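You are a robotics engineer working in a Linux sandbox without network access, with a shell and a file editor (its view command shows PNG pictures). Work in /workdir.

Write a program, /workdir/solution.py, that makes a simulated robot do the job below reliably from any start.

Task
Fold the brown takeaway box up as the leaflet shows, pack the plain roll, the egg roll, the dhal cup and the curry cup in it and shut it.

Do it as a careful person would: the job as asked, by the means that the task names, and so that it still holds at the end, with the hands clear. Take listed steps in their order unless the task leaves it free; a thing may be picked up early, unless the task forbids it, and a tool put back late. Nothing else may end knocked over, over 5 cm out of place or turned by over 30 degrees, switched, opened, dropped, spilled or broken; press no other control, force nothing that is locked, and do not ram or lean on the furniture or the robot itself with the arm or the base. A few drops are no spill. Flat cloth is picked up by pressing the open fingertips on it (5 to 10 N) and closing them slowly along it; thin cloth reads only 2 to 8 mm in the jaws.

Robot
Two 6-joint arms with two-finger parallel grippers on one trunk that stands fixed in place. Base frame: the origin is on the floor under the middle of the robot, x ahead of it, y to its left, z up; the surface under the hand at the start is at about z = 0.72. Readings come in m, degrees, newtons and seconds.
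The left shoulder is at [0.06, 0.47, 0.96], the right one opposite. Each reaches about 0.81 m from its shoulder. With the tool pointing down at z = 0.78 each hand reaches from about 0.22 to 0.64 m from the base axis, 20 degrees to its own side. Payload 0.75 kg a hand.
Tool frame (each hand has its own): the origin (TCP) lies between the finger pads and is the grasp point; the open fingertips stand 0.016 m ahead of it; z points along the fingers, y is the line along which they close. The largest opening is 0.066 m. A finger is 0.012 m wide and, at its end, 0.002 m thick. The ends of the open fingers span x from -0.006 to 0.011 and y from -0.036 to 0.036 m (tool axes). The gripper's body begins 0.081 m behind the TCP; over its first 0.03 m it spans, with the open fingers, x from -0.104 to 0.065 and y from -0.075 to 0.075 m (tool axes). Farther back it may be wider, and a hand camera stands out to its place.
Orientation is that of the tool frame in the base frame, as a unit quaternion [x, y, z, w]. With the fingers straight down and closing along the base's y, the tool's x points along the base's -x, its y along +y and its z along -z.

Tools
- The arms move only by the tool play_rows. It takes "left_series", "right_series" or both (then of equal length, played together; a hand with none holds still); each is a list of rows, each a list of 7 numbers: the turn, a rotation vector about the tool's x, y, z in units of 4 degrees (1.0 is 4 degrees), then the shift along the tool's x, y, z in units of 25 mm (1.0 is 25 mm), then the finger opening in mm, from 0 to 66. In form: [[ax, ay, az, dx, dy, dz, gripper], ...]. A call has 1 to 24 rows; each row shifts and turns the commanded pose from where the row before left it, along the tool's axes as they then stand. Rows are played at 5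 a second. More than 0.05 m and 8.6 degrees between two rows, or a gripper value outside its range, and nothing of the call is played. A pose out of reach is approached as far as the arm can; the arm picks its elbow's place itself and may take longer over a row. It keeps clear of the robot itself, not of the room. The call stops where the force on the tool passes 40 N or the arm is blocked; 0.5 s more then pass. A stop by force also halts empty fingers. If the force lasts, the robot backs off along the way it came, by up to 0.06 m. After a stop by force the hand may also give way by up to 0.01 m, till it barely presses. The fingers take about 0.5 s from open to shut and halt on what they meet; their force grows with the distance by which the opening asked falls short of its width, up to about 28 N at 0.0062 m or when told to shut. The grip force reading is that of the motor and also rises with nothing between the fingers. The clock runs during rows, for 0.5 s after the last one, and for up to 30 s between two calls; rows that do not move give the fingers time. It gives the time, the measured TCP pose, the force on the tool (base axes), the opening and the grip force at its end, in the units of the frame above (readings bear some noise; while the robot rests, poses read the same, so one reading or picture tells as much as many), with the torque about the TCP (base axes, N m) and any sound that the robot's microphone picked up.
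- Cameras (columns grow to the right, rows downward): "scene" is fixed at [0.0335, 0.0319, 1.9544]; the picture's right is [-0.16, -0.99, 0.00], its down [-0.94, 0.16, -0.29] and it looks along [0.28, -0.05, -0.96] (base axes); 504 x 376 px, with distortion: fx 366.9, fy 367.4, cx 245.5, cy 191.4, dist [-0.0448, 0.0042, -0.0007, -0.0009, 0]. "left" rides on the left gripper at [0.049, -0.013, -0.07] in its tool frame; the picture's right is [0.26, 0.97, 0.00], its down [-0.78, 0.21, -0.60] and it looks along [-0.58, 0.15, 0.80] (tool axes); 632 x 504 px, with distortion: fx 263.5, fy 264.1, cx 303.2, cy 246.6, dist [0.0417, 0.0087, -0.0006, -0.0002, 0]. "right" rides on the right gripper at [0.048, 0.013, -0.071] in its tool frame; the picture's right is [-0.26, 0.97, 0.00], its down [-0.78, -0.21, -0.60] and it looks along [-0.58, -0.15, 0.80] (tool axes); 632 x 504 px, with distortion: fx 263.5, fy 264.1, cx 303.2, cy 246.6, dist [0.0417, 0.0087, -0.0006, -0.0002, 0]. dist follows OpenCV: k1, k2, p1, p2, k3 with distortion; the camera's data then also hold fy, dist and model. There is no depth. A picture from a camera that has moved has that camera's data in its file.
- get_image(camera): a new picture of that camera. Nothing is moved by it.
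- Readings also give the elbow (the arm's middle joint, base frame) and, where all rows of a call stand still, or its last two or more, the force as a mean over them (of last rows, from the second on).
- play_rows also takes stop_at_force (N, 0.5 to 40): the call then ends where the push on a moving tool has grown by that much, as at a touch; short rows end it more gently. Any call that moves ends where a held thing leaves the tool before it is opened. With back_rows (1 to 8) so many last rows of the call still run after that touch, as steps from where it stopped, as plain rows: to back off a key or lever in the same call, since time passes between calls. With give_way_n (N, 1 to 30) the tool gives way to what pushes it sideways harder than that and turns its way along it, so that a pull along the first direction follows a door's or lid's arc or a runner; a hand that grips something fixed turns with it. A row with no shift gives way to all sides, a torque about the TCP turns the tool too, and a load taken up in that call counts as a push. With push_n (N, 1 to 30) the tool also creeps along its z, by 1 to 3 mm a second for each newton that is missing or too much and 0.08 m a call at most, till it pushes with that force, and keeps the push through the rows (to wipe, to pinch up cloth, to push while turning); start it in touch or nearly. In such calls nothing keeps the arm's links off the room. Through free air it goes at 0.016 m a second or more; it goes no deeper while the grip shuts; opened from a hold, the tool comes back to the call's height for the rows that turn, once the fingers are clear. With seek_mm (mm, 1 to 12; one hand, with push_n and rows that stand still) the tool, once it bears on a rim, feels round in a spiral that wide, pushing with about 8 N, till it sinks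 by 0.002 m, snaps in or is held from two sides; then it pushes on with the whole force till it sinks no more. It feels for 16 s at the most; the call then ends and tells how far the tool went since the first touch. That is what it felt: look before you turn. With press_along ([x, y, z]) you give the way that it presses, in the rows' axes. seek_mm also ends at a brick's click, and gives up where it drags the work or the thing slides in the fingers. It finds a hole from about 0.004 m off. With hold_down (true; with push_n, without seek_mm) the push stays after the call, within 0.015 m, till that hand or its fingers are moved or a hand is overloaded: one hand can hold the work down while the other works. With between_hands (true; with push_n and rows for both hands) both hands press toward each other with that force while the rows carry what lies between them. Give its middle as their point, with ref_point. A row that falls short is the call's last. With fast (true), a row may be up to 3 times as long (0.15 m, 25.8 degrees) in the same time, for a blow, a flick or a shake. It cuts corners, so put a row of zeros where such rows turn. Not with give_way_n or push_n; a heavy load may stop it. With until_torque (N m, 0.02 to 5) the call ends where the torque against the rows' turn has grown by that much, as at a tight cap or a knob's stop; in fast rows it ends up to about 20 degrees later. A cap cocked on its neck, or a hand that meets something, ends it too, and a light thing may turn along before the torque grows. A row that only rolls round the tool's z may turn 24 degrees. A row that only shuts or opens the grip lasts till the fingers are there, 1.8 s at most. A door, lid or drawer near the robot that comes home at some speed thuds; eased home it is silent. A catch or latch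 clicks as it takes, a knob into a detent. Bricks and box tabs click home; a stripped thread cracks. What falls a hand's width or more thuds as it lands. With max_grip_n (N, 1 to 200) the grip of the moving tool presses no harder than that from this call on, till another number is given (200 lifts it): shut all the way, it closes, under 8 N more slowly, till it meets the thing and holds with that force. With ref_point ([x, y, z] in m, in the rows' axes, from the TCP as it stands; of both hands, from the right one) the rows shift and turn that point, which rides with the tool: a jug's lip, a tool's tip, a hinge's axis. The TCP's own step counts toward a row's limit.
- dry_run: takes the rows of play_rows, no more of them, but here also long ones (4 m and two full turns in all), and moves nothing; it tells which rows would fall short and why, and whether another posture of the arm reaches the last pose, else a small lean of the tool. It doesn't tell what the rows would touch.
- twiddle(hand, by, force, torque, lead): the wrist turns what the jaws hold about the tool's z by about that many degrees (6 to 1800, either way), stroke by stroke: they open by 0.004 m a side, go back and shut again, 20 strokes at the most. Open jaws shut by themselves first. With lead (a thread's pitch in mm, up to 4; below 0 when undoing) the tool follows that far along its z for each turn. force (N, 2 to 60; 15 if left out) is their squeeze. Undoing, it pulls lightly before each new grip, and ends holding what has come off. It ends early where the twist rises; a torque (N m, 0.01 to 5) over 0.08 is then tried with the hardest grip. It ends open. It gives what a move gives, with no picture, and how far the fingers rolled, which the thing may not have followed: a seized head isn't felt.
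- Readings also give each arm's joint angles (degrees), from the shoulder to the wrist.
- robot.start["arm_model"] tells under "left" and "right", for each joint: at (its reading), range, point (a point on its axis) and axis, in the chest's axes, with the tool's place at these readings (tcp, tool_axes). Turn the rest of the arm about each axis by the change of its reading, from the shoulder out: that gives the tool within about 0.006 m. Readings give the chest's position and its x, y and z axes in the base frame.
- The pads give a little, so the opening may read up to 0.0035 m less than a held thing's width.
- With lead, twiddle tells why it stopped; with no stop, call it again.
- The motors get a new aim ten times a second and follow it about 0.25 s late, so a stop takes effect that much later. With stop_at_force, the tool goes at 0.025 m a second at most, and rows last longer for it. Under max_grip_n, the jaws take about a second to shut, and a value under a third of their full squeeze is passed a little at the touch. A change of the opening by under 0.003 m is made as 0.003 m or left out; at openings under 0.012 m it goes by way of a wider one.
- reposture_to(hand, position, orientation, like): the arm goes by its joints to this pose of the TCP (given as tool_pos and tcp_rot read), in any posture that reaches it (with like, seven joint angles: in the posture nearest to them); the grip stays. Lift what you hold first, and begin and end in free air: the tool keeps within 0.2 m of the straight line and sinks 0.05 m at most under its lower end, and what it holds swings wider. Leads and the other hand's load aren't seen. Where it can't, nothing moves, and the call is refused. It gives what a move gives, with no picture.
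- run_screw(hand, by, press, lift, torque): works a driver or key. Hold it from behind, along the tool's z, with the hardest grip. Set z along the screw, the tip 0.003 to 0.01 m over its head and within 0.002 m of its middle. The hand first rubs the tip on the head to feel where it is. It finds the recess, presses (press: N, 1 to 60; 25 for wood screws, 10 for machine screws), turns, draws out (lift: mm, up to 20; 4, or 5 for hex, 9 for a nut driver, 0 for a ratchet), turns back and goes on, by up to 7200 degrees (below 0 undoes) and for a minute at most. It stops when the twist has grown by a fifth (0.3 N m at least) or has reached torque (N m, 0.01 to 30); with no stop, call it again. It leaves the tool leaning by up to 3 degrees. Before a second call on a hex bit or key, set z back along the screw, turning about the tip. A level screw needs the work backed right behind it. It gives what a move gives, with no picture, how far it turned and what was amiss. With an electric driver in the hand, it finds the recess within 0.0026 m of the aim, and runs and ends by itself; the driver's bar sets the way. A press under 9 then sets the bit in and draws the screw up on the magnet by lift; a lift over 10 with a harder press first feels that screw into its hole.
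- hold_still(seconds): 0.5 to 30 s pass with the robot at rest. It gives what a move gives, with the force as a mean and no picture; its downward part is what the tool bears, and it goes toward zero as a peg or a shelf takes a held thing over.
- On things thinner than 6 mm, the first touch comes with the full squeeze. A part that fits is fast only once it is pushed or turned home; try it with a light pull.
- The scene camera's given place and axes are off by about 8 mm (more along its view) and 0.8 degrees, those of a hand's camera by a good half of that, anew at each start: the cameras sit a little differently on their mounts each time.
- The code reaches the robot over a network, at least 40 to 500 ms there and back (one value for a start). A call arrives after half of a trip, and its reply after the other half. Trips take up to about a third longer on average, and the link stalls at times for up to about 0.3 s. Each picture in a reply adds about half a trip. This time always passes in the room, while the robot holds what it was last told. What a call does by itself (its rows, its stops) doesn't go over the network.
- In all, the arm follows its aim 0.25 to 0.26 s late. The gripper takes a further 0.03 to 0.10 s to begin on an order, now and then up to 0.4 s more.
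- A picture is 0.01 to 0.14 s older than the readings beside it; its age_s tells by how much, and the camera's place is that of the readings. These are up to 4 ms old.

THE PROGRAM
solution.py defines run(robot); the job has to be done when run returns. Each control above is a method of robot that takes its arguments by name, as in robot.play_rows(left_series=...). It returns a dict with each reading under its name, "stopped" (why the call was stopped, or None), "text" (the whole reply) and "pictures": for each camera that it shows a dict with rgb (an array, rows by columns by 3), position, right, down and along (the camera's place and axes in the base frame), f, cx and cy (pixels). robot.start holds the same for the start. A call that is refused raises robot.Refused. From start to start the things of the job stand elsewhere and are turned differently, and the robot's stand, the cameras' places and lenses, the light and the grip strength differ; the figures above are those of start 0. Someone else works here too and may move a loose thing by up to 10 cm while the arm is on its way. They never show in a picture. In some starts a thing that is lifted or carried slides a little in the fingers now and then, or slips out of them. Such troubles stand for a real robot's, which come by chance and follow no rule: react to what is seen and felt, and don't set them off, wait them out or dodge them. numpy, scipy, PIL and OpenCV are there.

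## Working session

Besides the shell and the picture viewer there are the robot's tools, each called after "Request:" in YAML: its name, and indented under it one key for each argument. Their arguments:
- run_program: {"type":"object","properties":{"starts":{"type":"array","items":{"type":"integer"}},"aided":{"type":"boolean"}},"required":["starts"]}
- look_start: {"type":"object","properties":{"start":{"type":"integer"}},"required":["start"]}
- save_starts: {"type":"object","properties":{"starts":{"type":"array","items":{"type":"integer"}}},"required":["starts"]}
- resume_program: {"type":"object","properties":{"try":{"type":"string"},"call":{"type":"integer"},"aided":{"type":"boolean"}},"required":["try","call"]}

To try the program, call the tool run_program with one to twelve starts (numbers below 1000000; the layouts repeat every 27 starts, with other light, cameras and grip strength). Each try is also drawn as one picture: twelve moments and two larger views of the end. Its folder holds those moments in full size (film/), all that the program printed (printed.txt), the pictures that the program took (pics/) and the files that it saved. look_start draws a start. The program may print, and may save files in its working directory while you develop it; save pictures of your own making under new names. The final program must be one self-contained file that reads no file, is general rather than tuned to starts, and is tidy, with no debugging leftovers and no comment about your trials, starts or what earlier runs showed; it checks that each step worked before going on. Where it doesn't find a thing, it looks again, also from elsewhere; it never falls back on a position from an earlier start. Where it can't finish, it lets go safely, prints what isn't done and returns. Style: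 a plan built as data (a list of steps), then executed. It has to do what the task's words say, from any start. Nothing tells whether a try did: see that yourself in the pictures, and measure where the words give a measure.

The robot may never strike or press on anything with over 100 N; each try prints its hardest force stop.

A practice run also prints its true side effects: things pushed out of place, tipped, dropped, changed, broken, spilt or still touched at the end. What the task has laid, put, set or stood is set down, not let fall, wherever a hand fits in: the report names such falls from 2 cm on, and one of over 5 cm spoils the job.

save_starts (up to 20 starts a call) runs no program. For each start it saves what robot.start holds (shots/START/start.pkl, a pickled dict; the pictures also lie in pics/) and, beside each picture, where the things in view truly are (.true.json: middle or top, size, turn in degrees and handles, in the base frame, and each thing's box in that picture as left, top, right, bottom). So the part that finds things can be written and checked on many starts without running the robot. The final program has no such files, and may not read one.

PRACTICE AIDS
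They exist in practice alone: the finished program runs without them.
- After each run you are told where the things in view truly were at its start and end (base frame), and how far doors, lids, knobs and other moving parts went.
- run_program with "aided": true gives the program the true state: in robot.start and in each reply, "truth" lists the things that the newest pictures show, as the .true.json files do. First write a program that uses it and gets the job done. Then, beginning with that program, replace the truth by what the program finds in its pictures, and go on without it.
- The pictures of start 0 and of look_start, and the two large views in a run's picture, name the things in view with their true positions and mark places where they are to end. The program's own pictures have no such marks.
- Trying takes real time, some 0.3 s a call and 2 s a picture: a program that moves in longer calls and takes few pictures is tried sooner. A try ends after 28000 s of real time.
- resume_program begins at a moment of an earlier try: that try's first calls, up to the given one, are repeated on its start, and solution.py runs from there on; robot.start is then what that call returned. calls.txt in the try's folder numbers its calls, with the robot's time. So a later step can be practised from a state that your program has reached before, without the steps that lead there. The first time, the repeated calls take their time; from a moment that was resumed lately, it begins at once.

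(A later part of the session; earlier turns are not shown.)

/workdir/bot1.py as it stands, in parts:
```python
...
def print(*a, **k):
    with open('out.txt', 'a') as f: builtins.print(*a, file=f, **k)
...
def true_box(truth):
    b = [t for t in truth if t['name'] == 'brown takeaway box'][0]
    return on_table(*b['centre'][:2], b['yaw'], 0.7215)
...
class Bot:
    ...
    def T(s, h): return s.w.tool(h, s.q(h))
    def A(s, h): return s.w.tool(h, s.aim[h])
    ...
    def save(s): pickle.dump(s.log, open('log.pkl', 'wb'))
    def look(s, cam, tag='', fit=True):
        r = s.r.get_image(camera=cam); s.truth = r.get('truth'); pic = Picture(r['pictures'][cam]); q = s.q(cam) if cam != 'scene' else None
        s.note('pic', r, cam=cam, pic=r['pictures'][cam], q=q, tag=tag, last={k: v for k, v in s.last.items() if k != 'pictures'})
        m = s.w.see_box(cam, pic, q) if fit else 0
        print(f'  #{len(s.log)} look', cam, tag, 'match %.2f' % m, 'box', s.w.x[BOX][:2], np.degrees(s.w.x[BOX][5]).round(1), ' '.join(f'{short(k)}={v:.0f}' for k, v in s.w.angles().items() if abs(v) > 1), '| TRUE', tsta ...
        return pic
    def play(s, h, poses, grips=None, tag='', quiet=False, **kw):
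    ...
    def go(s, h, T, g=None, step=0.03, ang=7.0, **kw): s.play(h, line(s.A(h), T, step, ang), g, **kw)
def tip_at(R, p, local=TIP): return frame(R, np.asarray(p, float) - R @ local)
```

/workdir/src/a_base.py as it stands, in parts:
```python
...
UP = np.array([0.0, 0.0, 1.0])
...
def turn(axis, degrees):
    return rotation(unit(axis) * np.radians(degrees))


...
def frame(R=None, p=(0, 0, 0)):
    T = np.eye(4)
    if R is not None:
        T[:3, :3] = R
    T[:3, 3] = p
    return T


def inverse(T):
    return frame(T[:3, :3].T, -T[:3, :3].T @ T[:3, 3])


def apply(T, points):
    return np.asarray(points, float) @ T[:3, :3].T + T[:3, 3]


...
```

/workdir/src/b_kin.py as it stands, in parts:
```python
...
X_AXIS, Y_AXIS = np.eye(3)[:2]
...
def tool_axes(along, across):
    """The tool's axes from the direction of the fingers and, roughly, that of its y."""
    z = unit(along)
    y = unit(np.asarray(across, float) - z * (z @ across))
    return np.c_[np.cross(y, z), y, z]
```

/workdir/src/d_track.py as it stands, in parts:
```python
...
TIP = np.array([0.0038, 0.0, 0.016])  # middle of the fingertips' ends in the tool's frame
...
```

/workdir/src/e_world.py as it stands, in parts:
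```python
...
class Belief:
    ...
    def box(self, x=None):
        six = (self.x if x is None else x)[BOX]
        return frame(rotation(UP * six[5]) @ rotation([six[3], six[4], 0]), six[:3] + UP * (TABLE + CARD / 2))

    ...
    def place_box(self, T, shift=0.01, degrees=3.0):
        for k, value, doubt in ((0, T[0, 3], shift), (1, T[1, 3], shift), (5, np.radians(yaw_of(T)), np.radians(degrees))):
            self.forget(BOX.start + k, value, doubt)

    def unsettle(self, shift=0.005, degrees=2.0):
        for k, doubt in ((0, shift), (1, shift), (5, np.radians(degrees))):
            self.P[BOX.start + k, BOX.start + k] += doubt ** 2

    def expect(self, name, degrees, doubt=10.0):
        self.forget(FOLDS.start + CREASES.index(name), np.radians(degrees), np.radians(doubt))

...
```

```bash
cd /workdir && cat bot1.py t5.py mk.py dev.py pics.py last.sh
```

```text
import pickle, builtins
def print(*a, **k):
    with open('out.txt', 'a') as f: builtins.print(*a, file=f, **k)
np.set_printoptions(precision=4, suppress=True, linewidth=200)
DOWN = tool_axes(-UP, Y_AXIS)
FRICTION = np.radians([0.35, 0.62, 0.48, 0.25, 0.25, 0.35]); SAG = np.radians([0, 0.35, -0.25, 0, 0, 0])
def between(A, B, s):
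    return frame(A[:3, :3] @ rotation(turn_vector(A[:3, :3].T @ B[:3, :3]) * s), A[:3, 3] + (B[:3, 3] - A[:3, 3]) * s)
def line(A, B, step=0.03, ang=7.0):
    g = gap(A, B); n = max(1, int(np.ceil(max(np.linalg.norm(g[:3]) / step, np.degrees(np.linalg.norm(g[3:])) / ang))))
    return [between(A, B, (k + 1) / n) for k in range(n)]
def true_box(truth):
    b = [t for t in truth if t['name'] == 'brown takeaway box'][0]
    return on_table(*b['centre'][:2], b['yaw'], 0.7215)
def short(n): return ''.join(w[0] for w in n.split()).upper() if n != 'lid' else 'lid'
def tstate(truth):
    s = ' '.join(f"{short(t['name'][19:])}={t['now']:.0f}" for t in truth or [] if 'now' in t and t['name'].startswith('brown') and abs(t['now']) >= 0.5)
    for t in truth or []:
        if t['name'] == 'brown takeaway box': s += f" box={t['centre']},{t['yaw']},tilt{t['tilt']}"
    return s
class Bot:
    def __init__(s, robot):
        s.r = robot; s.last = robot.start; s.log = []; s.w = Belief(); s.truth = robot.start.get('truth')
        s.cmd = {h: links(h, s.q(h))[0] for h in HANDS}
        s.aim = {h: s.q(h) for h in HANDS}
        s.way = {h: np.zeros(6) for h in HANDS}
        s.grip = {h: s.last[h + '_width'] * 1000 for h in HANDS}
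        for h in HANDS:
            if h in robot.start['pictures']:
                pic = Picture(robot.start['pictures'][h])
                s.w.mounts[h] = find_mount(pic, inverse(s.cmd[h]) @ pic.pose, s.last[h + '_width'])[0]
    def q(s, h): return joints_of(s.last, h)
    def T(s, h): return s.w.tool(h, s.q(h))
    def A(s, h): return s.w.tool(h, s.aim[h])
    def note(s, kind, r, **kw):
        s.log.append(dict(kind=kind, cmd=dict(s.cmd), aim=dict(s.aim), x=s.w.x.copy(), P=s.w.P.copy(), mounts=dict(s.w.mounts), r={k: v for k, v in r.items() if k != 'pictures'}, **kw))
    def save(s): pickle.dump(s.log, open('log.pkl', 'wb'))
    def look(s, cam, tag='', fit=True):
        r = s.r.get_image(camera=cam); s.truth = r.get('truth'); pic = Picture(r['pictures'][cam]); q = s.q(cam) if cam != 'scene' else None
        s.note('pic', r, cam=cam, pic=r['pictures'][cam], q=q, tag=tag, last={k: v for k, v in s.last.items() if k != 'pictures'})
        m = s.w.see_box(cam, pic, q) if fit else 0
        print(f'  #{len(s.log)} look', cam, tag, 'match %.2f' % m, 'box', s.w.x[BOX][:2], np.degrees(s.w.x[BOX][5]).round(1), ' '.join(f'{short(k)}={v:.0f}' for k, v in s.w.angles().items() if abs(v) > 1), '| TRUE', tstate(s.truth))
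        return pic
    def play(s, h, poses, grips=None, tag='', quiet=False, **kw):
        grips = [s.grip[h]] * len(poses) if grips is None else (list(grips) if np.ndim(grips) else [grips] * len(poses))
        dq = s.w.x[OFFSETS[h]]; plan = []; q = s.aim[h]; way = s.way[h]
        for T in poses:
            qt = solve_joints(h, T, q + dq)
            if qt is None or joint_room(qt - dq) < 1.2: print('OUT OF REACH', h, T[:3, 3], None if qt is None else np.degrees(qt)); s.save(); raise RuntimeError('reach')
            way = np.clip(way + (qt - dq - q) / np.radians(0.1), -1, 1); q = qt - dq
            plan.append((q, way, links(h, q - SAG + FRICTION * way)[0]))
        for k in range(0, len(poses), 24):
            rows = []; A = s.cmd[h]
            for (q, way, T), g in zip(plan[k:k + 24], grips[k:k + 24]):
                d = gap(A, T); rows.append([float(x) for x in (*np.degrees(d[3:]) / 4, *d[:3] / 0.025, g)]); A = T
            s.last = s.r.play_rows(**{h + '_series': rows}, **kw); s.cmd[h] = A; s.grip[h] = g; s.aim[h] = q; s.way[h] = way
            s.note('move', s.last, hand=h); s.truth = s.last.get('truth', s.truth)
            extra = [l for l in s.last['text'].split('\n') if not l.startswith(('left_', 'right_', 'chest', 't:', 'left joints', 'right joints'))]
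            if extra or s.last['stopped']: print('   >>', s.last['stopped'], extra)
            if s.last['stopped']: s.aim[h] = s.q(h); s.cmd[h] = links(h, s.q(h))[0]; s.way[h] = np.zeros(6); break
        if not quiet: s.say(h, tag)
    def say(s, h, tag=''):
        Bi = inverse(s.w.box()); M = Bi @ s.T(h); A = Bi @ s.A(h)
        print(f'#{len(s.log)}', tag, h[0], 'aim', (apply(A, TIP) * 1000).round(1), 'err', ((apply(M, TIP) - apply(A, TIP)) * 1000).round(1), np.degrees(turn_vector(M[:3, :3] @ A[:3, :3].T)).round(1), 'F', (Bi[:3, :3] @ s.last[h + '_force']).round(1), 'w', s.last[h + '_width'], s.last[h + '_gripper_force'], tstate(s.truth))
    def go(s, h, T, g=None, step=0.03, ang=7.0, **kw): s.play(h, line(s.A(h), T, step, ang), g, **kw)
def tip_at(R, p, local=TIP): return frame(R, np.asarray(p, float) - R @ local)
def run(robot):
    b=Bot(robot); h='left'; w=b.w
    w.place_box(true_box(b.truth),0.001,0.4)
    b.look(h)
    B=w.box()
    R=tool_axes(-UP,X_AXIS)   # +y finger toward +x of the box
    b.go(h,B@tip_at(R,[0.1,0,0.10])); b.look(h)
    b.go(h,B@tip_at(R,[0.122,0,0.03])); b.look(h)
    B=w.box()
    R2=turn(Y_AXIS,3.5)@R
    def A_at(R,p,g): return B@tip_at(R,p,TIP+[0,-g/2000,0])
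    x=0.087
    b.go(h,A_at(R2,[x,0,0.012],66),step=0.01)
    for z in (0.001,-0.003):
        b.go(h,A_at(R2,[x,0,z],66),step=0.003,tag='down')
    b.look(h)
    for g in (61,56):
        b.play(h,[A_at(R2,[x,0,-0.004],g)]*2,g,tag='close')
    b.play(h,[A_at(R2,[x,0,-0.005],57)]*5,0,tag='close',max_grip_n=4)
    b.look(h)
    for t in (0,-3,-6,-10,-14,-18):
        g=b.last['left_width']*1000
        b.play(h,[A_at(turn(Y_AXIS,t)@R,[x,0,-0.005],g)]*2,0,tag=f'tilt{t}')
        if t in(-6,-18): b.look(h,fit=False)
    b.play(h,[A_at(R,[x,0,0.0],40)]*3,40)
    b.go(h,A_at(R,[x,0,0.09],40),66); b.look(h,fit=False)
    b.save()
import glob,sys
def source(extra=()):
    return ''.join(open(f).read() for f in sorted(glob.glob('/workdir/src/[a-y]_*.py'))+list(extra))
if __name__=='__main__':
    open('/workdir/solution.py','w').write(source(sys.argv[1:]))
import json, cv2, numpy as np, pickle
from scipy.spatial.transform import Rotation as Rot
np.set_printoptions(precision=4, suppress=True, linewidth=170)
def loadpic(path):
    d=json.load(open(path.replace('.png','.json')))
    d={k:(np.array(v,float) if isinstance(v,list) else v) for k,v in d.items()}
    d['rgb']=cv2.imread(path)[:,:,::-1].copy()
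    return d
def camT(p):
    T=np.eye(4); R=np.c_[p['right'],p['down'],p['along']]
    u,_,vt=np.linalg.svd(R); T[:3,:3]=u@vt; T[:3,3]=p['position']; return T
def Kof(p): return np.array([[p['f'],0,p['cx']],[0,p['fy'],p['cy']],[0,0,1.]])
def proj(p,P,T=None):
    T=camT(p) if T is None else T
    Q=(np.asarray(P,float)-T[:3,3])@T[:3,:3]
    x,y=Q[...,0]/Q[...,2],Q[...,1]/Q[...,2]; k1,k2,p1,p2,k3=p['dist']; r2=x*x+y*y
    s=1+k1*r2+k2*r2*r2
    return np.stack([p['f']*(x*s+2*p1*x*y+p2*(r2+2*x*x))+p['cx'],p['fy']*(y*s+p1*(r2+2*y*y)+2*p2*x*y)+p['cy']],-1)
def truth(i):
    th={}
    for c in ['scene','left','right']:
        for t in json.load(open(f'/workdir/shots/{i}/pics/000_{c}.true.json'))['things']: th[t['name']]=t
    return th
def boxT(i):
    b=truth(i)['brown takeaway box']; T=np.eye(4); T[:3,:3]=Rot.from_euler('z',b['yaw'],degrees=True).as_matrix(); T[:3,3]=[*b['centre'][:2],0.72]; return T
import mk; exec(mk.source())
def pic_of(path): return Picture(loadpic(path))
def start(i): return pickle.load(open(f'/workdir/shots/{i}/start.pkl','rb'))
"""pics.py run_dir cols scale n1 n2 ... : montage of logged pictures (rotated upright), optional crop via CROP env"""
import sys,os,glob,pickle,cv2,numpy as np
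d=sys.argv[1]
if d=='last': d=max(glob.glob('/workdir/runs/*'),key=os.path.getmtime)
elif not os.path.exists(d): d=sorted(glob.glob(f'/workdir/runs/{d}*'))[0]
log=pickle.load(open(d+'/log.pkl','rb')); cols=int(sys.argv[2]); sc=float(sys.argv[3])
ns=[int(a) for a in sys.argv[4:]] or [k+1 for k,e in enumerate(log) if e['kind']=='pic']
ims=[]
for n in ns:
    e=log[n-1]; im=e['pic']['rgb'][:,:,::-1]
    if 'CROP' in os.environ: x0,y0,x1,y1=map(int,os.environ['CROP'].split(',')); im=im[y0:y1,x0:x1]
    if e['cam']!='scene': im=cv2.rotate(im,cv2.ROTATE_180)
    im=cv2.resize(np.ascontiguousarray(im),None,fx=sc,fy=sc,interpolation=cv2.INTER_CUBIC if sc>1 else cv2.INTER_AREA)
    cv2.putText(im,f"{n} {e['cam'][0]} {e['tag']}",(3,14),0,0.5,(0,255,255),1); ims.append(im)
h=max(i.shape[0] for i in ims); w=max(i.shape[1] for i in ims); M=np.zeros((-(-len(ims)//cols)*h,cols*w,3),np.uint8)
for k,i in enumerate(ims): M[k//cols*h:k//cols*h+i.shape[0],k%cols*w:k%cols*w+i.shape[1]]=i
cv2.imwrite('/workdir/v/a.png',M)
#!/bin/bash
d=$(ls -dt /workdir/runs/* | head -1); echo $d; tr -s ' ' < $d/out.txt | sed 's/\[ /[/g' | tail -n ${1:-200}; tail -5 $d/printed.txt
```

View /workdir/start0/pics/000_scene.png

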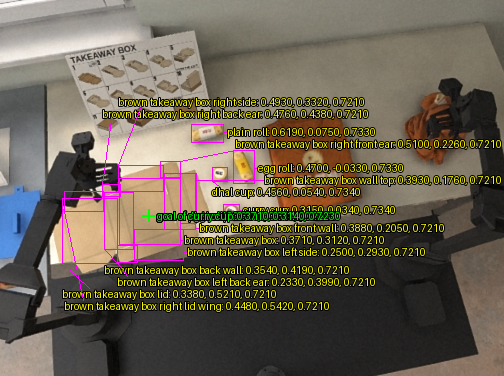

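```bash
cd /workdir && ls runs v pics; cat shots/0/pics/000_scene.true.json | head -c 6000
```

```text
pics:

runs:
003_start0
004_start12
005_start0
005_start6
006_start6
007_start0
008_start0

v:
a.png
b.png
f004.png
f017.png
f020.png
f022.png
m0.png
m1.png
s0.png
{"time_s": 0.0, "things": [{"name": "brown takeaway box", "centre": [0.371, 0.312, 0.721], "size": [0.193, 0.163, 0.003], "yaw": 9.0, "tilt": 0, "foot_top_z": [0.72, 0.723], "box": [119, 178, 180, 244]}, {"name": "plain roll", "centre": [0.619, 0.075, 0.733], "size": [0.042, 0.115, 0.027], "yaw": 6.0, "tilt": 0, "foot_top_z": [0.72, 0.747], "box": [191, 124, 223, 142]}, {"name": "brown takeaway box inside", "top": [0.371, 0.314, 0.723], "size": [0.166, 0.126], "yaw": 9.0}, {"name": "egg roll", "centre": [0.47, -0.033, 0.733], "size": [0.042, 0.115, 0.027], "yaw": -77.0, "tilt": 0, "foot_top_z": [0.72, 0.747], "box": [233, 150, 254, 183]}, {"name": "dhal cup", "centre": [0.456, 0.054, 0.734], "size": [0.051, 0.051, 0.028], "yaw": -112.0, "tilt": 0, "foot_top_z": [0.72, 0.748], "box": [212, 167, 227, 181]}, {"name": "curry cup", "centre": [0.315, 0.034, 0.734], "size": [0.051, 0.051, 0.028], "yaw": -126.0, "tilt": 0, "foot_top_z": [0.72, 0.748], "box": [223, 204, 239, 219]}, {"name": "brown takeaway box back wall", "centre": [0.354, 0.419, 0.721], "moves": "turns", "axis": [0.99, 0.16, 0.0], "pivot": [0.358, 0.393, 0.721], "now": -0.0, "shut_open": [90.0, 0.0], "box": [104, 192, 133, 249]}, {"name": "brown takeaway box right back ear", "centre": [0.476, 0.438, 0.721], "handles": [[0.468, 0.46, 0.721]], "moves": "turns", "axis": [0.99, 0.16, 0.0], "pivot": [0.481, 0.409, 0.721], "now": 0.0, "shut_open": [90.0, 0.0], "box": [102, 184, 120, 196]}, {"name": "brown takeaway box right side", "centre": [0.493, 0.332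, 0.721], "moves": "turns", "axis": [0.16, -0.99, 0.0], "pivot": [0.466, 0.328, 0.721], "now": 0.0, "shut_open": [90.0, 0.0], "box": [118, 165, 163, 191]}, {"name": "brown takeaway box left back ear", "centre": [0.233, 0.399, 0.721], "handles": [[0.24, 0.423, 0.721]], "moves": "turns", "axis": [0.99, 0.16, 0.0], "pivot": [0.237, 0.37, 0.721], "now": 0.0, "shut_open": [90.0, 0.0], "box": [117, 245, 137, 262]}, {"name": "brown takeaway box left side", "centre": [0.25, 0.293, 0.721], "moves": "turns", "axis": [-0.16, 0.99, 0.0], "pivot": [0.276, 0.297, 0.721], "now": -0.0, "shut_open": [90.0, 0.0], "box": [134, 229, 183, 260]}, {"name": "brown takeaway box lid", "centre": [0.338, 0.521, 0.721], "moves": "turns", "axis": [0.99, 0.16, 0.0], "pivot": [0.35, 0.445, 0.721], "now": -0.0, "shut_open": [90.0, 0.0], "box": [62, 198, 117, 263]}, {"name": "brown takeaway box front wall", "centre": [0.388, 0.205, 0.721], "moves": "turns", "axis": [-0.99, -0.16, 0.0], "pivot": [0.384, 0.232, 0.721], "now": -0.0, "shut_open": [90.0, 0.0], "box": [164, 173, 195, 229]}, {"name": "brown takeaway box right lid wing", "centre": [0.448, 0.542, 0.721], "handles": [[0.463, 0.557, 0.721]], "moves": "turns", "axis": [0.16, -0.99, 0.0], "pivot": [0.429, 0.535, 0.721], "now": 0.0, "shut_open": [90.0, 0.0], "box": [64, 191, 103, 211]}, {"name": "brown takeaway box wall top", "centre": [0.393, 0.176, 0.721], "moves": "turns", "axis": [-0.99, -0.16, 0.0], "pivot": [0.393, 0.179, 0.721], "now": -0.0, "shut_open": [90.0, 0.0], "box": [180, 173, 196, 223]}, {"name": "brown takeaway box right front ear", "centre": [0.51, 0.226, 0.721], "handles": [[0.509, 0.203, 0.721]], "moves": "turns", "axis": [-0.99, -0.16, 0.0], "pivot": [0.506, 0.255, 0.721], "now": -0.0, "shut_open": [90.0, 0.0], "box": [160, 161, 180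, 177]}]}
```

```bash
cd /workdir && cat > t6.py <<'EOF'
def run(robot):
    b=Bot(robot); h='left'; w=b.w
    w.place_box(true_box(b.truth),0.001,0.4)
    b.look(h)
    B=w.box()
    R=tool_axes(-UP,X_AXIS)   # +y finger toward +x of the box
    b.go(h,B@tip_at(R,[0.1,0,0.10]),quiet=True); b.look(h)
    b.go(h,B@tip_at(R,[0.122,0,0.03]),quiet=True); b.look(h)
    L=0.0533
    for top,press,sq in ((25,0.009,7),(50,0.009,7),(75,0.009,7)):
        B=w.box()
        def A_at(t,p,g): return B@tip_at(turn(Y_AXIS,-t)@R,p,TIP+[0,-g/2000,0])
        x=0.086; d=0.0965-x
        b.go(h,A_at(-2.5,[x,0,0.012],66),66,step=0.01,quiet=True)
        b.go(h,A_at(-2.5,[x,0,0.0015-press],66),step=0.004,tag='down')
        b.play(h,[A_at(-2.5,[x-0.002,0,0.0015-press],63)]*4,0,tag='close',max_grip_n=sq)
        ps=[]
        for th in np.arange(0,top+0.1,5):
            E=np.array([L*np.cos(np.radians(th))+d,L*np.sin(np.radians(th))-0.0025])
            ps.append(A_at(np.degrees(np.arctan2(E[1],E[0])),[x-0.002,0,0.0015-press],np.linalg.norm(E)*1000))
        b.play(h,ps,0,tag=f'tilt{top}')
        b.look(h,fit=False)
        b.play(h,[b.A(h)]*5,0,tag='wait')
        b.play(h,[b.A(h)]*2,66,tag='open')
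        b.go(h,b.A(h)@frame(None,[0,0,-0.03]),66,tag='back')
        b.go(h,B@tip_at(R,[0.122,0,0.08]),66,tag='away'); 
        a=[t['now'] for t in b.truth if t['name'].endswith('box right side')]
        w.unsettle(0.005,2); w.expect('right side',a[0] if a else 0,3)
        b.look(h)
        if a and a[0]>8: break
    b.save()
EOF
python3 mk.py bot1.py t6.py
```

```text
(no output)
```

Request:
run_program:
  starts: [0]
  aided: true

```text
start 0: the program ran to its end; ended at 58 s after 35 calls; force stops 0; side effects: none; picture: runs/009_start0/film.png
truly, at the start (base frame, m): brown takeaway box middle [0.371, 0.312, 0.721], turned 9.0 degrees; plain roll middle [0.619, 0.075, 0.733], turned 6.0 degrees; brown takeaway box inside top [0.371, 0.314, 0.723], turned 9.0 degrees; egg roll middle [0.47, -0.033, 0.733], turned -77.0 degrees; dhal cup middle [0.456, 0.054, 0.734], turned -112.0 degrees; curry cup middle [0.315, 0.034, 0.734], turned -126.0 degrees; brown takeaway box back wall middle [0.354, 0.419, 0.721], turned to -0.0 degrees (shut 90.0, open 0.0); brown takeaway box right back ear middle [0.476, 0.438, 0.721], turned to 0.0 degrees (shut 90.0, open 0.0); brown takeaway box right side middle [0.493, 0.332, 0.721], turned to 0.0 degrees (shut 90.0, open 0.0); brown takeaway box left back ear middle [0.233, 0.399, 0.721], turned to 0.0 degrees (shut 90.0, open 0.0); brown takeaway box left side middle [0.25, 0.293, 0.721], turned to -0.0 degrees (shut 90.0, open 0.0); brown takeaway box lid middle [0.338, 0.521, 0.721], turned to -0.0 degrees (shut 90.0, open 0.0); brown takeaway box front wall middle [0.388, 0.205, 0.721], turned to -0.0 degrees (shut 90.0, open 0.0); brown takeaway box right lid wing middle [0.448, 0.542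, 0.721], turned to 0.0 degrees (shut 90.0, open 0.0); brown takeaway box wall top middle [0.393, 0.176, 0.721], turned to -0.0 degrees (shut 90.0, open 0.0); brown takeaway box right front ear middle [0.51, 0.226, 0.721], turned to -0.0 degrees (shut 90.0, open 0.0)
truly, at the end (base frame, m): brown takeaway box middle [0.358, 0.311, 0.722], turned 8.0 degrees; plain roll middle [0.619, 0.075, 0.733], turned 6.0 degrees; brown takeaway box inside top [0.358, 0.312, 0.723], turned 8.0 degrees; egg roll middle [0.47, -0.033, 0.733], turned -77.0 degrees; dhal cup middle [0.456, 0.054, 0.734], turned -112.0 degrees; curry cup middle [0.315, 0.034, 0.734], turned -126.0 degrees; brown takeaway box right side middle [0.48, 0.328, 0.722], turned to 0.0 degrees (shut 90.0, open 0.0); brown takeaway box right back ear middle [0.465, 0.434, 0.722], turned to 0.0 degrees (shut 90.0, open 0.0); brown takeaway box right front ear middle [0.495, 0.222, 0.722], turned to 0.0 degrees (shut 90.0, open 0.0); brown takeaway box back wall middle [0.343, 0.418, 0.722], turned to 0.0 degrees (shut 90.0, open 0.0); brown takeaway box front wall middle [0.374, 0.203, 0.722], turned to 0.0 degrees (shut 90.0, open 0.0); brown takeaway box wall top middle [0.378, 0.174, 0.722], turned to -0.0 degrees (shut 90.0, open 0.0); brown takeaway box inner wall middle [0.382, 0.145, 0.722], turned to -0.0 degrees (shut 90.0, open 0.0); brown takeaway box right lid wing middle [0.439, 0.539, 0.722], turned to 0.0 degrees (shut 90.0, open 0.0); brown takeaway box lid middle [0.328, 0.52, 0.721], turned to -0.0 degrees (shut 90.0, open 0.0); brown takeaway box left side middle [0.236, 0.293, 0.722], turned to 0.0 degrees (shut 90.0, open 0.0)
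truly, parts that move: brown takeaway box back wall turns from 90 (shut) to 0 (open) degrees: -0 at the start, -0 to -0 on the way, 0 at the end; brown takeaway box right back ear turns from 90 (shut) to 0 (open) degrees: 0 at the start, 0 to 0 on the way, 0 at the end; brown takeaway box right side turns from 90 (shut) to 0 (open) degrees: 0 at the start, 0 to 1.2 on the way, 0 at the end; brown takeaway box left back ear turns from 90 (shut) to 0 (open) degrees: 0 at the start, 0 to 0 on the way, 0 at the end; brown takeaway box left side turns from 90 (shut) to 0 (open) degrees: -0 at the start, -0 to -0 on the way, 0 at the end; brown takeaway box lid turns from 90 (shut) to 0 (open) degrees: -0 at the start, -0 to -0 on the way, -0 at the end; brown takeaway box front wall turns from 90 (shut) to 0 (open) degrees: -0 at the start, -0 to -0 on the way, 0 at the end; brown takeaway box right lid wing turns from 90 (shut) to 0 (open) degrees: 0 at the start, 0 to 0 on the way, 0 at the end
```

```bash
cd /workdir && ./last.sh
```

```text
/workdir/runs/009_start0
 #1 look left match 0.90 box [0.3708 0.3121] 9.0 | TRUE box=[0.371, 0.312, 0.721],9.0,tilt0
 #3 look left match 0.82 box [0.3701 0.3124] 9.0 | TRUE box=[0.371, 0.312, 0.721],9.0,tilt0
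 #5 look left match 0.97 box [0.3701 0.3124] 9.1 | TRUE box=[0.371, 0.312, 0.721],9.0,tilt0
#7 down l aim [119. 0. -8.9] err [2.3 1.6 8.4] [0. 0. 0.2] F [-12.6 6.5 18.1] w 0.0647 0.1 box=[0.371, 0.312, 0.721],9.0,tilt0
#8 close l aim [115.5 0. -8.9] err [6.4 1.1 8.8] [-0.4 -1.1 0.4] F [3.6 0.6 6.1] w 0.0609 7.7 RS=1 box=[0.373, 0.312, 0.721],9.0,tilt0
#9 tilt25 l aim [113.4 0. 2.5] err [2.9 -0.1 6.4] [-0.2 -0.7 -0. ] F [2.1 -0.5 0.4] w 0.042 0.0 box=[0.376, 0.312, 0.722],10.0,tilt0
 #10 look left match 0.00 box [0.3701 0.3124] 9.1 | TRUE box=[0.376, 0.312, 0.722],10.0,tilt0
#11 wait l aim [113.4 0. 2.5] err [2.1 -0.3 5.9] [-0.2 -0.8 0.1] F [1.6 -0.8 0.5] w 0.0009 0.0 box=[0.376, 0.312, 0.722],10.0,tilt0
#12 open l aim [113.4 0. 2.5] err [5.9 -1.6 11. ] [-0.5 -1.4 -0.1] F [2.6 -0.8 2.8] w 0.0658 0.0 box=[0.369, 0.311, 0.721],9.0,tilt0
#13 back l aim [103.7 0. 30.9] err [-1.5 3.7 -1.4] [0.5 0.4 0.3] F [4.8 -2.8 -5.1] w 0.066 0.1 box=[0.367, 0.311, 0.721],9.0,tilt0
#14 away l aim [122. 0. 80.] err [-0.8 2.9 -1.3] [0.3 0.2 0.2] F [-5.3 1.6 0.9] w 0.066 0.1 box=[0.367, 0.311, 0.721],9.0,tilt0
 #15 look left match 0.93 box [0.3673 0.3132] 8.6 | TRUE box=[0.367, 0.311, 0.721],9.0,tilt0
#17 down l aim [119. -0. -8.9] err [1.8 0.5 8.6] [-0. -0. 0.2] F [-11.6 5.2 18.6] w 0.0649 0.1 box=[0.368, 0.311, 0.721],9.0,tilt0
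#18 close l aim [115.5 0. -8.9] err [4.6 0.1 9.1] [-0.2 -0.9 0.2] F [5. -0.2 8.2] w 0.0609 7.5 RS=1 box=[0.369, 0.311, 0.721],9.0,tilt0
#19 tilt50 l aim [106.4 0. 11.7] err [-0.8 1.8 -0.4] [0.4 -0.1 0.2] F [-0.3 0.3 2.2] w 0.0211 0.2 box=[0.372, 0.311, 0.722],9.0,tilt0
 #20 look left match 0.00 box [0.3673 0.3132] 8.6 | TRUE box=[0.372, 0.311, 0.722],9.0,tilt0
#21 wait l aim [106.4 0. 11.7] err [-1.3 2.1 -0.8] [0.5 0.1 0.2] F [-1.3 1.3 0.9] w 0.0002 0.1 box=[0.372, 0.311, 0.722],9.0,tilt0
#22 open l aim [106.4 0. 11.7] err [10.8 2.4 12.2] [0.1 -2.2 0.6] F [1.9 1.4 13.5] w 0.0638 0.0 box=[0.37, 0.311, 0.721],9.0,tilt0
#23 back l aim [86.9 0. 34.5] err [0.5 3.4 1.7] [0.7 -0.1 -0. ] F [3.2 -2.9 -4.5] w 0.066 0.0 box=[0.362, 0.311, 0.722],8.0,tilt0
#24 away l aim [122. 0. 80.] err [-0.2 2.5 -0.7] [0.3 -0.1 0.3] F [-6. 2.5 0.7] w 0.066 0.2 box=[0.362, 0.311, 0.722],8.0,tilt0
 #25 look left match 0.93 box [0.3617 0.3132] 8.5 | TRUE box=[0.362, 0.311, 0.722],8.0,tilt0
#27 down l aim [119. -0. -8.9] err [0.9 0.5 8.3] [-0.3 0. 0.2] F [-10.2 5.4 18.6] w 0.066 0.3 box=[0.362, 0.311, 0.721],8.0,tilt0
#28 close l aim [115.5 0. -8.9] err [3.7 0.4 8.7] [-0.3 -0.7 0.3] F [0.7 1.1 7.1] w 0.0623 7.5 RS=1 box=[0.364, 0.311, 0.721],9.0,tilt0
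#29 tilt75 l aim [96.1 0. 17. ] err [2.9 -0.5 14.6] [-0.1 -1.8 -0.2] F [-7.6 6.8 32.3] w 0.0121 0.0 box=[0.37, 0.31, 0.721],9.0,tilt0
 #30 look left match 0.00 box [0.3617 0.3132] 8.5 | TRUE box=[0.37, 0.31, 0.721],9.0,tilt0
#31 wait l aim [96.1 0. 17. ] err [2.7 -0.2 14.9] [-0. -2. -0.1] F [-8.2 7.4 34. ] w 0.0004 0.1 box=[0.37, 0.31, 0.721],9.0,tilt0
#32 open l aim [96.1 0. 17. ] err [3.3 -0.5 15.7] [-0.2 -2.1 -0.1] F [-7.1 6.7 29.2] w 0.064 0.2 box=[0.37, 0.31, 0.721],9.0,tilt0
#33 back l aim [69.3 0. 30.3] err [2.2 1.5 4.4] [0.2 -0.4 0.1] F [1.5 -1. -5.9] w 0.066 0.1 box=[0.358, 0.311, 0.722],8.0,tilt0
#34 away l aim [122. -0. 80.] err [-1.5 3.6 -0.9] [0.3 0.1 0.1] F [-5.2 1.8 2.4] w 0.066 0.0 box=[0.358, 0.311, 0.722],8.0,tilt0
 #35 look left match 0.96 box [0.3582 0.3125] 8.1 | TRUE box=[0.358, 0.311, 0.722],8.0,tilt0
```

```bash
cd /workdir && cat > t6.py <<'EOF'
def ang(b,n):
    a=[t['now'] for t in b.truth if t['name'].endswith('box '+n)]
    return a[0] if a else np.nan
def run(robot):
    b=Bot(robot); h='left'; w=b.w
    w.place_box(true_box(b.truth),0.001,0.4)
    b.look(h)
    B=w.box()
    R=tool_axes(-UP,X_AXIS)   # +y finger toward +x of the box
    b.go(h,B@tip_at(R,[0.1,0,0.10]),quiet=True); b.look(h)
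    b.go(h,B@tip_at(R,[0.122,0,0.03]),quiet=True); b.look(h)
    L=0.0533
    for press,sq in ((0.016,2),(0.016,4),(0.016,8),(0.008,1.5)):
        B=w.box()
        def A_at(t,p,g): return B@tip_at(turn(Y_AXIS,-t)@R,p,TIP+[0,-g/2000,0])
        x=0.0845; d=0.0965-x
        b.go(h,A_at(-2.5,[x,0,0.012],66),66,step=0.01,quiet=True)
        b.go(h,A_at(-2.5,[x,0,0.0015-press],66),step=0.004,tag='down')
        b.play(h,[A_at(-2.5,[x,0,0.0015-press],66)]*6,0,tag='close',max_grip_n=sq)
        for t in (-1,0.5,2,3.5,5,8,12,18):
            b.play(h,[A_at(t,[x,0,0.0015-press],66)],0,quiet=True)
            M=inverse(true_box(b.truth))@b.T(h); g=b.last['left_width']
            print('   t',t,'RS',ang(b,'right side'),'w',g,b.last['left_gripper_force'],'A',(1000*apply(M,TIP+[0,-g/2,0]))[::2].round(1),'B',(1000*apply(M,TIP+[0,g/2,0]))[::2].round(1),'Fz',b.last['left_force'][2])
            if t==2: b.look(h,fit=False)
            if g<0.05: break
        b.go(h,frame(None,[0,0,0.035])@b.A(h),b.last['left_width']*1000,quiet=True)
        b.go(h,B@tip_at(R,[0.122,0,0.06]),66,quiet=True); 
        a=ang(b,'right side')
        w.unsettle(0.005,2); w.expect('right side',a,3)
        b.look(h)
        if a>8: break
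    b.save()
EOF
python3 mk.py bot1.py t6.py
```

```text
(no output)
```

Request:
run_program:
  starts: [0]
  aided: true

```text
start 0: the program ran to its end; ended at 90 s after 53 calls; force stops 0; side effects: none; picture: runs/010_start0/film.png
truly, at the start (base frame, m): brown takeaway box middle [0.371, 0.312, 0.721], turned 9.0 degrees; plain roll middle [0.619, 0.075, 0.733], turned 6.0 degrees; brown takeaway box inside top [0.371, 0.314, 0.723], turned 9.0 degrees; egg roll middle [0.47, -0.033, 0.733], turned -77.0 degrees; dhal cup middle [0.456, 0.054, 0.734], turned -112.0 degrees; curry cup middle [0.315, 0.034, 0.734], turned -126.0 degrees; brown takeaway box back wall middle [0.354, 0.419, 0.721], turned to -0.0 degrees (shut 90.0, open 0.0); brown takeaway box right back ear middle [0.476, 0.438, 0.721], turned to 0.0 degrees (shut 90.0, open 0.0); brown takeaway box right side middle [0.493, 0.332, 0.721], turned to 0.0 degrees (shut 90.0, open 0.0); brown takeaway box left back ear middle [0.233, 0.399, 0.721], turned to 0.0 degrees (shut 90.0, open 0.0); brown takeaway box left side middle [0.25, 0.293, 0.721], turned to -0.0 degrees (shut 90.0, open 0.0); brown takeaway box lid middle [0.338, 0.521, 0.721], turned to -0.0 degrees (shut 90.0, open 0.0); brown takeaway box front wall middle [0.388, 0.205, 0.721], turned to -0.0 degrees (shut 90.0, open 0.0); brown takeaway box right lid wing middle [0.448, 0.542, 0.721], turned to 0.0 degrees (shut 90.0, open 0.0); brown takeaway box wall top middle [0.393, 0.176, 0.721], turned to -0.0 degrees (shut 90.0, open 0.0); brown takeaway box right front ear middle [0.51, 0.226, 0.721], turned to -0.0 degrees (shut 90.0, open 0.0)
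truly, at the end (base frame, m): brown takeaway box middle [0.405, 0.306, 0.721], turned 9.0 degrees; plain roll middle [0.619, 0.075, 0.733], turned 6.0 degrees; brown takeaway box inside top [0.405, 0.308, 0.723], turned 9.0 degrees; egg roll middle [0.47, -0.033, 0.733], turned -77.0 degrees; dhal cup middle [0.456, 0.054, 0.734], turned -112.0 degrees; curry cup middle [0.315, 0.034, 0.734], turned -126.0 degrees; brown takeaway box right side middle [0.527, 0.326, 0.722], turned to 0.1 degrees (shut 90.0, open 0.0); brown takeaway box right back ear middle [0.509, 0.432, 0.722], turned to 0.0 degrees (shut 90.0, open 0.0); brown takeaway box right front ear middle [0.543, 0.219, 0.722], turned to 0.0 degrees (shut 90.0, open 0.0); brown takeaway box back wall middle [0.388, 0.413, 0.722], turned to 0.0 degrees (shut 90.0, open 0.0); brown takeaway box front wall middle [0.422, 0.199, 0.722], turned to 0.0 degrees (shut 90.0, open 0.0); brown takeaway box wall top middle [0.427, 0.17, 0.722], turned to -0.0 degrees (shut 90.0, open 0.0); brown takeaway box inner wall middle [0.431, 0.141, 0.722], turned to -0.0 degrees (shut 90.0, open 0.0); brown takeaway box right lid wing middle [0.482, 0.536, 0.722], turned to 0.0 degrees (shut 90.0, open 0.0); brown takeaway box left side middle [0.283, 0.287, 0.722], turned to 0.0 degrees (shut 90.0, open 0.0); brown takeaway box lid middle [0.372, 0.515, 0.722], turned to -0.0 degrees (shut 90.0, open 0.0)
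truly, parts that move: brown takeaway box back wall turns from 90 (shut) to 0 (open) degrees: -0 at the start, -0 to -0 on the way, 0 at the end; brown takeaway box right back ear turns from 90 (shut) to 0 (open) degrees: 0 at the start, 0 to 0 on the way, 0 at the end; brown takeaway box right side turns from 90 (shut) to 0 (open) degrees: 0 at the start, 0 to 5.5 on the way, 0.1 at the end; brown takeaway box left back ear turns from 90 (shut) to 0 (open) degrees: 0 at the start, 0 to 0 on the way, 0 at the end; brown takeaway box left side turns from 90 (shut) to 0 (open) degrees: -0 at the start, -0 to -0 on the way, 0 at the end; brown takeaway box lid turns from 90 (shut) to 0 (open) degrees: -0 at the start, -0 to -0 on the way, -0 at the end; brown takeaway box front wall turns from 90 (shut) to 0 (open) degrees: -0 at the start, -0 to -0 on the way, 0 at the end; brown takeaway box right lid wing turns from 90 (shut) to 0 (open) degrees: 0 at the start, 0 to 0 on the way, 0 at the end
```

```bash
cd /workdir && ./last.sh
```

```text
/workdir/runs/010_start0
 #1 look left match 0.90 box [0.3708 0.3121] 9.0 | TRUE box=[0.371, 0.312, 0.721],9.0,tilt0
 #3 look left match 0.82 box [0.3702 0.3124] 9.0 | TRUE box=[0.371, 0.312, 0.721],9.0,tilt0
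 #5 look left match 0.97 box [0.3699 0.3125] 9.1 | TRUE box=[0.371, 0.312, 0.721],9.0,tilt0
#7 down l aim [117.5 0. -15.9] err [2.3 0.8 15.6] [-0.1 0. -0. ] F [-17.7 8.7 30.8] w 0.0642 0.1 box=[0.371, 0.312, 0.721],9.0,tilt0
#8 close l aim [117.5 0. -15.9] err [6.9 -0.6 16.1] [-0.4 -0.6 0. ] F [-10.2 6.3 26.9] w 0.066 4.2 box=[0.375, 0.311, 0.721],9.0,tilt0
 t -1 RS 0.0 w 0.0653 2.2 A [86.4 1.9] B [151.6 1.6] Fz 18.1
 t 0.5 RS 0.0 w 0.0653 2.8 A [86.6 1.7] B [151.8 3.5] Fz 18.5
 t 2 RS 0.0 w 0.0653 2.2 A [86.4 1.5] B [151.6 4.6] Fz 19.7
 #12 look left match 0.00 box [0.3699 0.3125] 9.1 | TRUE box=[0.375, 0.311, 0.721],9.0,tilt0
 t 3.5 RS 0.0 w 0.0651 1.3 A [87.1 1.6] B [152. 6.9] Fz 17.5
 t 5 RS 0.0 w 0.0649 1.2 A [86.8 1.7] B [151.3 8.4] Fz 18.0
 t 8 RS 0.0 w 0.0649 1.0 A [87.4 2.1] B [151.5 12.4] Fz 19.6
 t 12 RS 0.0 w 0.0499 0.6 A [87. 1.8] B [135.6 13.2] Fz 13.8
 #19 look left match 0.98 box [0.3784 0.3117] 9.0 | TRUE box=[0.38, 0.311, 0.722],9.0,tilt0
#21 down l aim [117.5 -0. -15.9] err [4.6 0. 15.7] [-0. -0.2 0.1] F [-13. 7.4 27.2] w 0.066 0.3 box=[0.381, 0.31, 0.721],9.0,tilt0
#22 close l aim [117.5 -0. -15.9] err [5.4 -0.1 15.3] [-0.4 -0.1 0. ] F [-8.6 3.9 28. ] w 0.0647 5.1 box=[0.383, 0.31, 0.721],9.0,tilt0
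 t -1 RS 0.0 w 0.064 2.5 A [86.8 1.8] B [150.8 1.5] Fz 18.3
 t 0.5 RS 0.0 w 0.0638 2.7 A [86.8 2.1] B [150.6 3.6] Fz 19.2
 t 2 RS 0.0 w 0.0616 2.0 A [86.8 2.3] B [148.4 5.4] Fz 18.2
 #26 look left match 0.00 box [0.3784 0.3117] 9.0 | TRUE box=[0.384, 0.31, 0.721],9.0,tilt0
 t 3.5 RS 0.0 w 0.0499 2.9 A [87.2 1.8] B [137. 5.6] Fz 18.3
 #30 look left match 0.97 box [0.3865 0.31 ] 8.9 | TRUE box=[0.387, 0.309, 0.722],9.0,tilt0
#32 down l aim [117.5 0. -15.9] err [4.5 0.3 15.5] [-0.4 -0.3 0. ] F [-13. 6.9 27.1] w 0.066 0.1 box=[0.391, 0.308, 0.721],9.0,tilt0
#33 close l aim [117.5 0. -15.9] err [5.2 -0.4 15.8] [-0.5 -0.3 0.1] F [-7.6 3.8 27.1] w 0.0638 5.8 box=[0.393, 0.308, 0.721],9.0,tilt0
 t -1 RS 2.4 w 0.0638 5.8 A [84.9 2. ] B [148.7 1.7] Fz 18.7
 t 0.5 RS 4.3 w 0.0636 5.3 A [85.3 1.9] B [148.9 3.3] Fz 17.2
 t 2 RS 5.5 w 0.0636 5.2 A [85. 1.6] B [148.5 4.6] Fz 16.6
 #37 look left match 0.00 box [0.3865 0.31 ] 8.9 | TRUE RS=6 box=[0.393, 0.308, 0.721],9.0,tilt0
 t 3.5 RS 0.6 w 0.0537 1.5 A [86.1 2.2] B [139.7 6.3] Fz 15.4
 t 5 RS 0.6 w 0.0422 1.7 A [86.1 1.7] B [128.1 6. ] Fz 17.1
 #42 look left match 0.97 box [0.3988 0.3082] 9.1 | TRUE RS=1 box=[0.401, 0.307, 0.721],9.0,tilt0
#44 down l aim [117.5 0. -7.9] err [3.3 0.2 7.7] [-0.2 -0.3 0.1] F [-8.4 3.6 15.7] w 0.066 1.6 box=[0.403, 0.306, 0.721],9.0,tilt0
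#45 close l aim [117.5 -0. -7.9] err [3.4 -0.2 8.1] [-0.3 -0.3 0.1] F [-6.3 2.4 16.4] w 0.066 1.7 box=[0.404, 0.306, 0.721],9.0,tilt0
 t -1 RS 0.3 w 0.0605 3.3 A [89. 2.2] B [149.5 2. ] Fz 7.2
 t 0.5 RS 0.1 w 0.0539 1.1 A [88.4 2.4] B [142.3 3.4] Fz 7.6
 t 2 RS 0.1 w 0.0504 1.7 A [88.6 1.6] B [139. 3.6] Fz 8.6
 #49 look left match 0.00 box [0.3988 0.3082] 9.1 | TRUE box=[0.404, 0.306, 0.721],9.0,tilt0
 t 3.5 RS 0.1 w 0.0438 0.3 A [89.7 1.8] B [133.4 4.7] Fz 2.1
 #53 look left match 0.97 box [0.4033 0.307 ] 9.0 | TRUE box=[0.405, 0.306, 0.721],9.0,tilt0
```

```bash
cd /workdir && python3 - <<'EOF'
s=open('t6.py').read()
s=s.replace("((0.016,2),(0.016,4),(0.016,8),(0.008,1.5))","((0.016,8),(0.016,13),(0.018,18))")
s=s.replace("A_at(-2.5,","A_at(-5,").replace("(-1,0.5,2,3.5,5,8,12,18)","(-2,0.5,3,6,9,13,18,24,30)").replace("if t==2: b.look(h,fit=False)","")
s=s.replace("x=0.0845","x=0.0835")
open('t6.py','w').write(s)
EOF
python3 mk.py bot1.py t6.py
```

```text
(no output)
```

Request:
run_program:
  starts: [0]
  aided: true

```text
start 0: the program ran to its end; ended at 45 s after 26 calls; force stops 2, the hardest at 40 N; side effects: none; picture: runs/011_start0/film.png
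truly, at the start (base frame, m): brown takeaway box middle [0.371, 0.312, 0.721], turned 9.0 degrees; plain roll middle [0.619, 0.075, 0.733], turned 6.0 degrees; brown takeaway box inside top [0.371, 0.314, 0.723], turned 9.0 degrees; egg roll middle [0.47, -0.033, 0.733], turned -77.0 degrees; dhal cup middle [0.456, 0.054, 0.734], turned -112.0 degrees; curry cup middle [0.315, 0.034, 0.734], turned -126.0 degrees; brown takeaway box back wall middle [0.354, 0.419, 0.721], turned to -0.0 degrees (shut 90.0, open 0.0); brown takeaway box right back ear middle [0.476, 0.438, 0.721], turned to 0.0 degrees (shut 90.0, open 0.0); brown takeaway box right side middle [0.493, 0.332, 0.721], turned to 0.0 degrees (shut 90.0, open 0.0); brown takeaway box left back ear middle [0.233, 0.399, 0.721], turned to 0.0 degrees (shut 90.0, open 0.0); brown takeaway box left side middle [0.25, 0.293, 0.721], turned to -0.0 degrees (shut 90.0, open 0.0); brown takeaway box lid middle [0.338, 0.521, 0.721], turned to -0.0 degrees (shut 90.0, open 0.0); brown takeaway box front wall middle [0.388, 0.205, 0.721], turned to -0.0 degrees (shut 90.0, open 0.0); brown takeaway box right lid wing middle [0.448, 0.542, 0.721], turned to 0.0 degrees (shut 90.0, open 0.0); brown takeaway box wall top middle [0.393, 0.176, 0.721], turned to -0.0 degrees (shut 90.0, open 0.0); brown takeaway box right front ear middle [0.51, 0.226, 0.721], turned to -0.0 degrees (shut 90.0, open 0.0)
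truly, at the end (base frame, m): brown takeaway box middle [0.352, 0.313, 0.722], turned 8.0 degrees; plain roll middle [0.619, 0.075, 0.733], turned 6.0 degrees; brown takeaway box inside top [0.352, 0.314, 0.723], turned 8.0 degrees; egg roll middle [0.47, -0.033, 0.733], turned -77.0 degrees; dhal cup middle [0.456, 0.054, 0.734], turned -112.0 degrees; curry cup middle [0.315, 0.034, 0.734], turned -126.0 degrees; brown takeaway box right side middle [0.474, 0.33, 0.722], turned to 0.0 degrees (shut 90.0, open 0.0); brown takeaway box right front ear middle [0.489, 0.223, 0.722], turned to 0.1 degrees (shut 90.0, open 0.0); brown takeaway box right back ear middle [0.459, 0.436, 0.722], turned to 0.1 degrees (shut 90.0, open 0.0); brown takeaway box front wall middle [0.367, 0.205, 0.722], turned to -0.0 degrees (shut 90.0, open 0.0); brown takeaway box back wall middle [0.338, 0.42, 0.722], turned to -0.0 degrees (shut 90.0, open 0.0); brown takeaway box wall top middle [0.372, 0.176, 0.721], turned to 0.0 degrees (shut 90.0, open 0.0); brown takeaway box inner wall middle [0.376, 0.147, 0.721], turned to 0.0 degrees (shut 90.0, open 0.0); brown takeaway box right lid wing middle [0.434, 0.541, 0.722], turned to 0.0 degrees (shut 90.0, open 0.0); brown takeaway box left side middle [0.23, 0.296, 0.721], turned to -0.0 degrees (shut 90.0, open 0.0); brown takeaway box lid middle [0.323, 0.522, 0.721], turned to 0.0 degrees (shut 90.0, open 0.0)
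truly, parts that move: brown takeaway box back wall turns from 90 (shut) to 0 (open) degrees: -0 at the start, -0 to -0 on the way, -0 at the end; brown takeaway box right back ear turns from 90 (shut) to 0 (open) degrees: 0 at the start, 0 to 0.1 on the way, 0.1 at the end; brown takeaway box right side turns from 90 (shut) to 0 (open) degrees: 0 at the start, 0 to 3.2 on the way, 0 at the end; brown takeaway box left back ear turns from 90 (shut) to 0 (open) degrees: 0 at the start, 0 to 0 on the way, 0 at the end; brown takeaway box left side turns from 90 (shut) to 0 (open) degrees: -0 at the start, -0 to -0 on the way, -0 at the end; brown takeaway box lid turns from 90 (shut) to 0 (open) degrees: -0 at the start, -0 to -0 on the way, 0 at the end; brown takeaway box front wall turns from 90 (shut) to 0 (open) degrees: -0 at the start, -0 to -0 on the way, -0 at the end; brown takeaway box right lid wing turns from 90 (shut) to 0 (open) degrees: 0 at the start, 0 to 0 on the way, 0 at the end
```

```bash
cd /workdir && ./last.sh
```

```text
/workdir/runs/011_start0
 #1 look left match 0.91 box [0.3708 0.3121] 9.0 | TRUE box=[0.371, 0.312, 0.721],9.0,tilt0
 #3 look left match 0.82 box [0.3702 0.3123] 9.1 | TRUE box=[0.371, 0.312, 0.721],9.0,tilt0
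 #5 look left match 0.97 box [0.3701 0.3123] 9.1 | TRUE box=[0.371, 0.312, 0.721],9.0,tilt0
#7 down l aim [116.4 -0. -17.4] err [3.3 0.8 17.1] [-0.1 0. 0.3] F [-16.9 8. 32.5] w 0.0625 0.1 box=[0.371, 0.312, 0.722],9.0,tilt0
#8 close l aim [116.4 -0. -17.4] err [12.6 0.8 16.5] [-0.7 -1.3 0.8] F [-8.7 6.4 24.2] w 0.0433 5.6 box=[0.372, 0.312, 0.721],9.0,tilt0
 t -2 RS -0.0 w 0.0436 5.8 A [105.5 0.8] B [149.1 0.7] Fz 14.2
 #12 look left match 0.91 box [0.363 0.3136] 8.7 | TRUE box=[0.364, 0.313, 0.722],9.0,tilt0
 >> stopped in row 7 (left hand): the force on the tool passed its limit at 40 N (the readings are from after the stop); the commanded pose is now the measured one ['stops so far: 1, the hardest at 40 N', 'stopped in row 7 (left hand): the force on the tool passed its limit at 40 N (the readings are from after the stop); the commanded pose is now the measured one']
#14 down l aim [118.3 1.8 1.3] err [0. 0. 0.] [0. 0. 0.] F [-2.9 -0.3 5.9] w 0.0651 0.1 box=[0.364, 0.313, 0.722],9.0,tilt0
 >> None ['stops so far: 1, the hardest at 40 N']
#15 close l aim [116.4 0. -17.4] err [9.5 0.3 16.5] [-0.7 -1.8 0.2] F [-3.2 4.9 26.3] w 0.0497 13.1 box=[0.365, 0.313, 0.722],9.0,tilt0
 >> None ['stops so far: 1, the hardest at 40 N']
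 t -2 RS 3.1 w 0.0495 13.5 A [98.8 1.1] B [148.3 1.1] Fz 16.3
 >> None ['stops so far: 1, the hardest at 40 N']
 >> None ['stops so far: 1, the hardest at 40 N']
 #19 look left match 0.97 box [0.3586 0.3123] 8.5 | TRUE box=[0.359, 0.312, 0.721],8.0,tilt0
 >> None ['stops so far: 1, the hardest at 40 N']
 >> stopped in row 8 (left hand): the force on the tool passed its limit at 40 N (the readings are from after the stop); the commanded pose is now the measured one ['stops so far: 2, the hardest at 40 N', 'stopped in row 8 (left hand): the force on the tool passed its limit at 40 N (the readings are from after the stop); the commanded pose is now the measured one']
#21 down l aim [120.2 0.3 0.1] err [0. 0. 0.] [0. 0. 0.] F [0.8 -0.1 4.1] w 0.0647 0.1 box=[0.359, 0.312, 0.721],8.0,tilt0
 >> None ['stops so far: 2, the hardest at 40 N']
#22 close l aim [116.4 -0. -19.4] err [11.2 -1.5 18.6] [-1. -1.7 0.2] F [-5. 4.6 26.6] w 0.0462 16.2 box=[0.36, 0.313, 0.722],8.0,tilt0
 >> None ['stops so far: 2, the hardest at 40 N']
 t -2 RS 3.2 w 0.0462 16.1 A [102.9 1.3] B [149.1 1.2] Fz 17.4
 >> None ['stops so far: 2, the hardest at 40 N']
 >> None ['stops so far: 2, the hardest at 40 N']
 #26 look left match 0.96 box [0.3514 0.3135] 7.8 | TRUE box=[0.352, 0.313, 0.722],8.0,tilt0
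```

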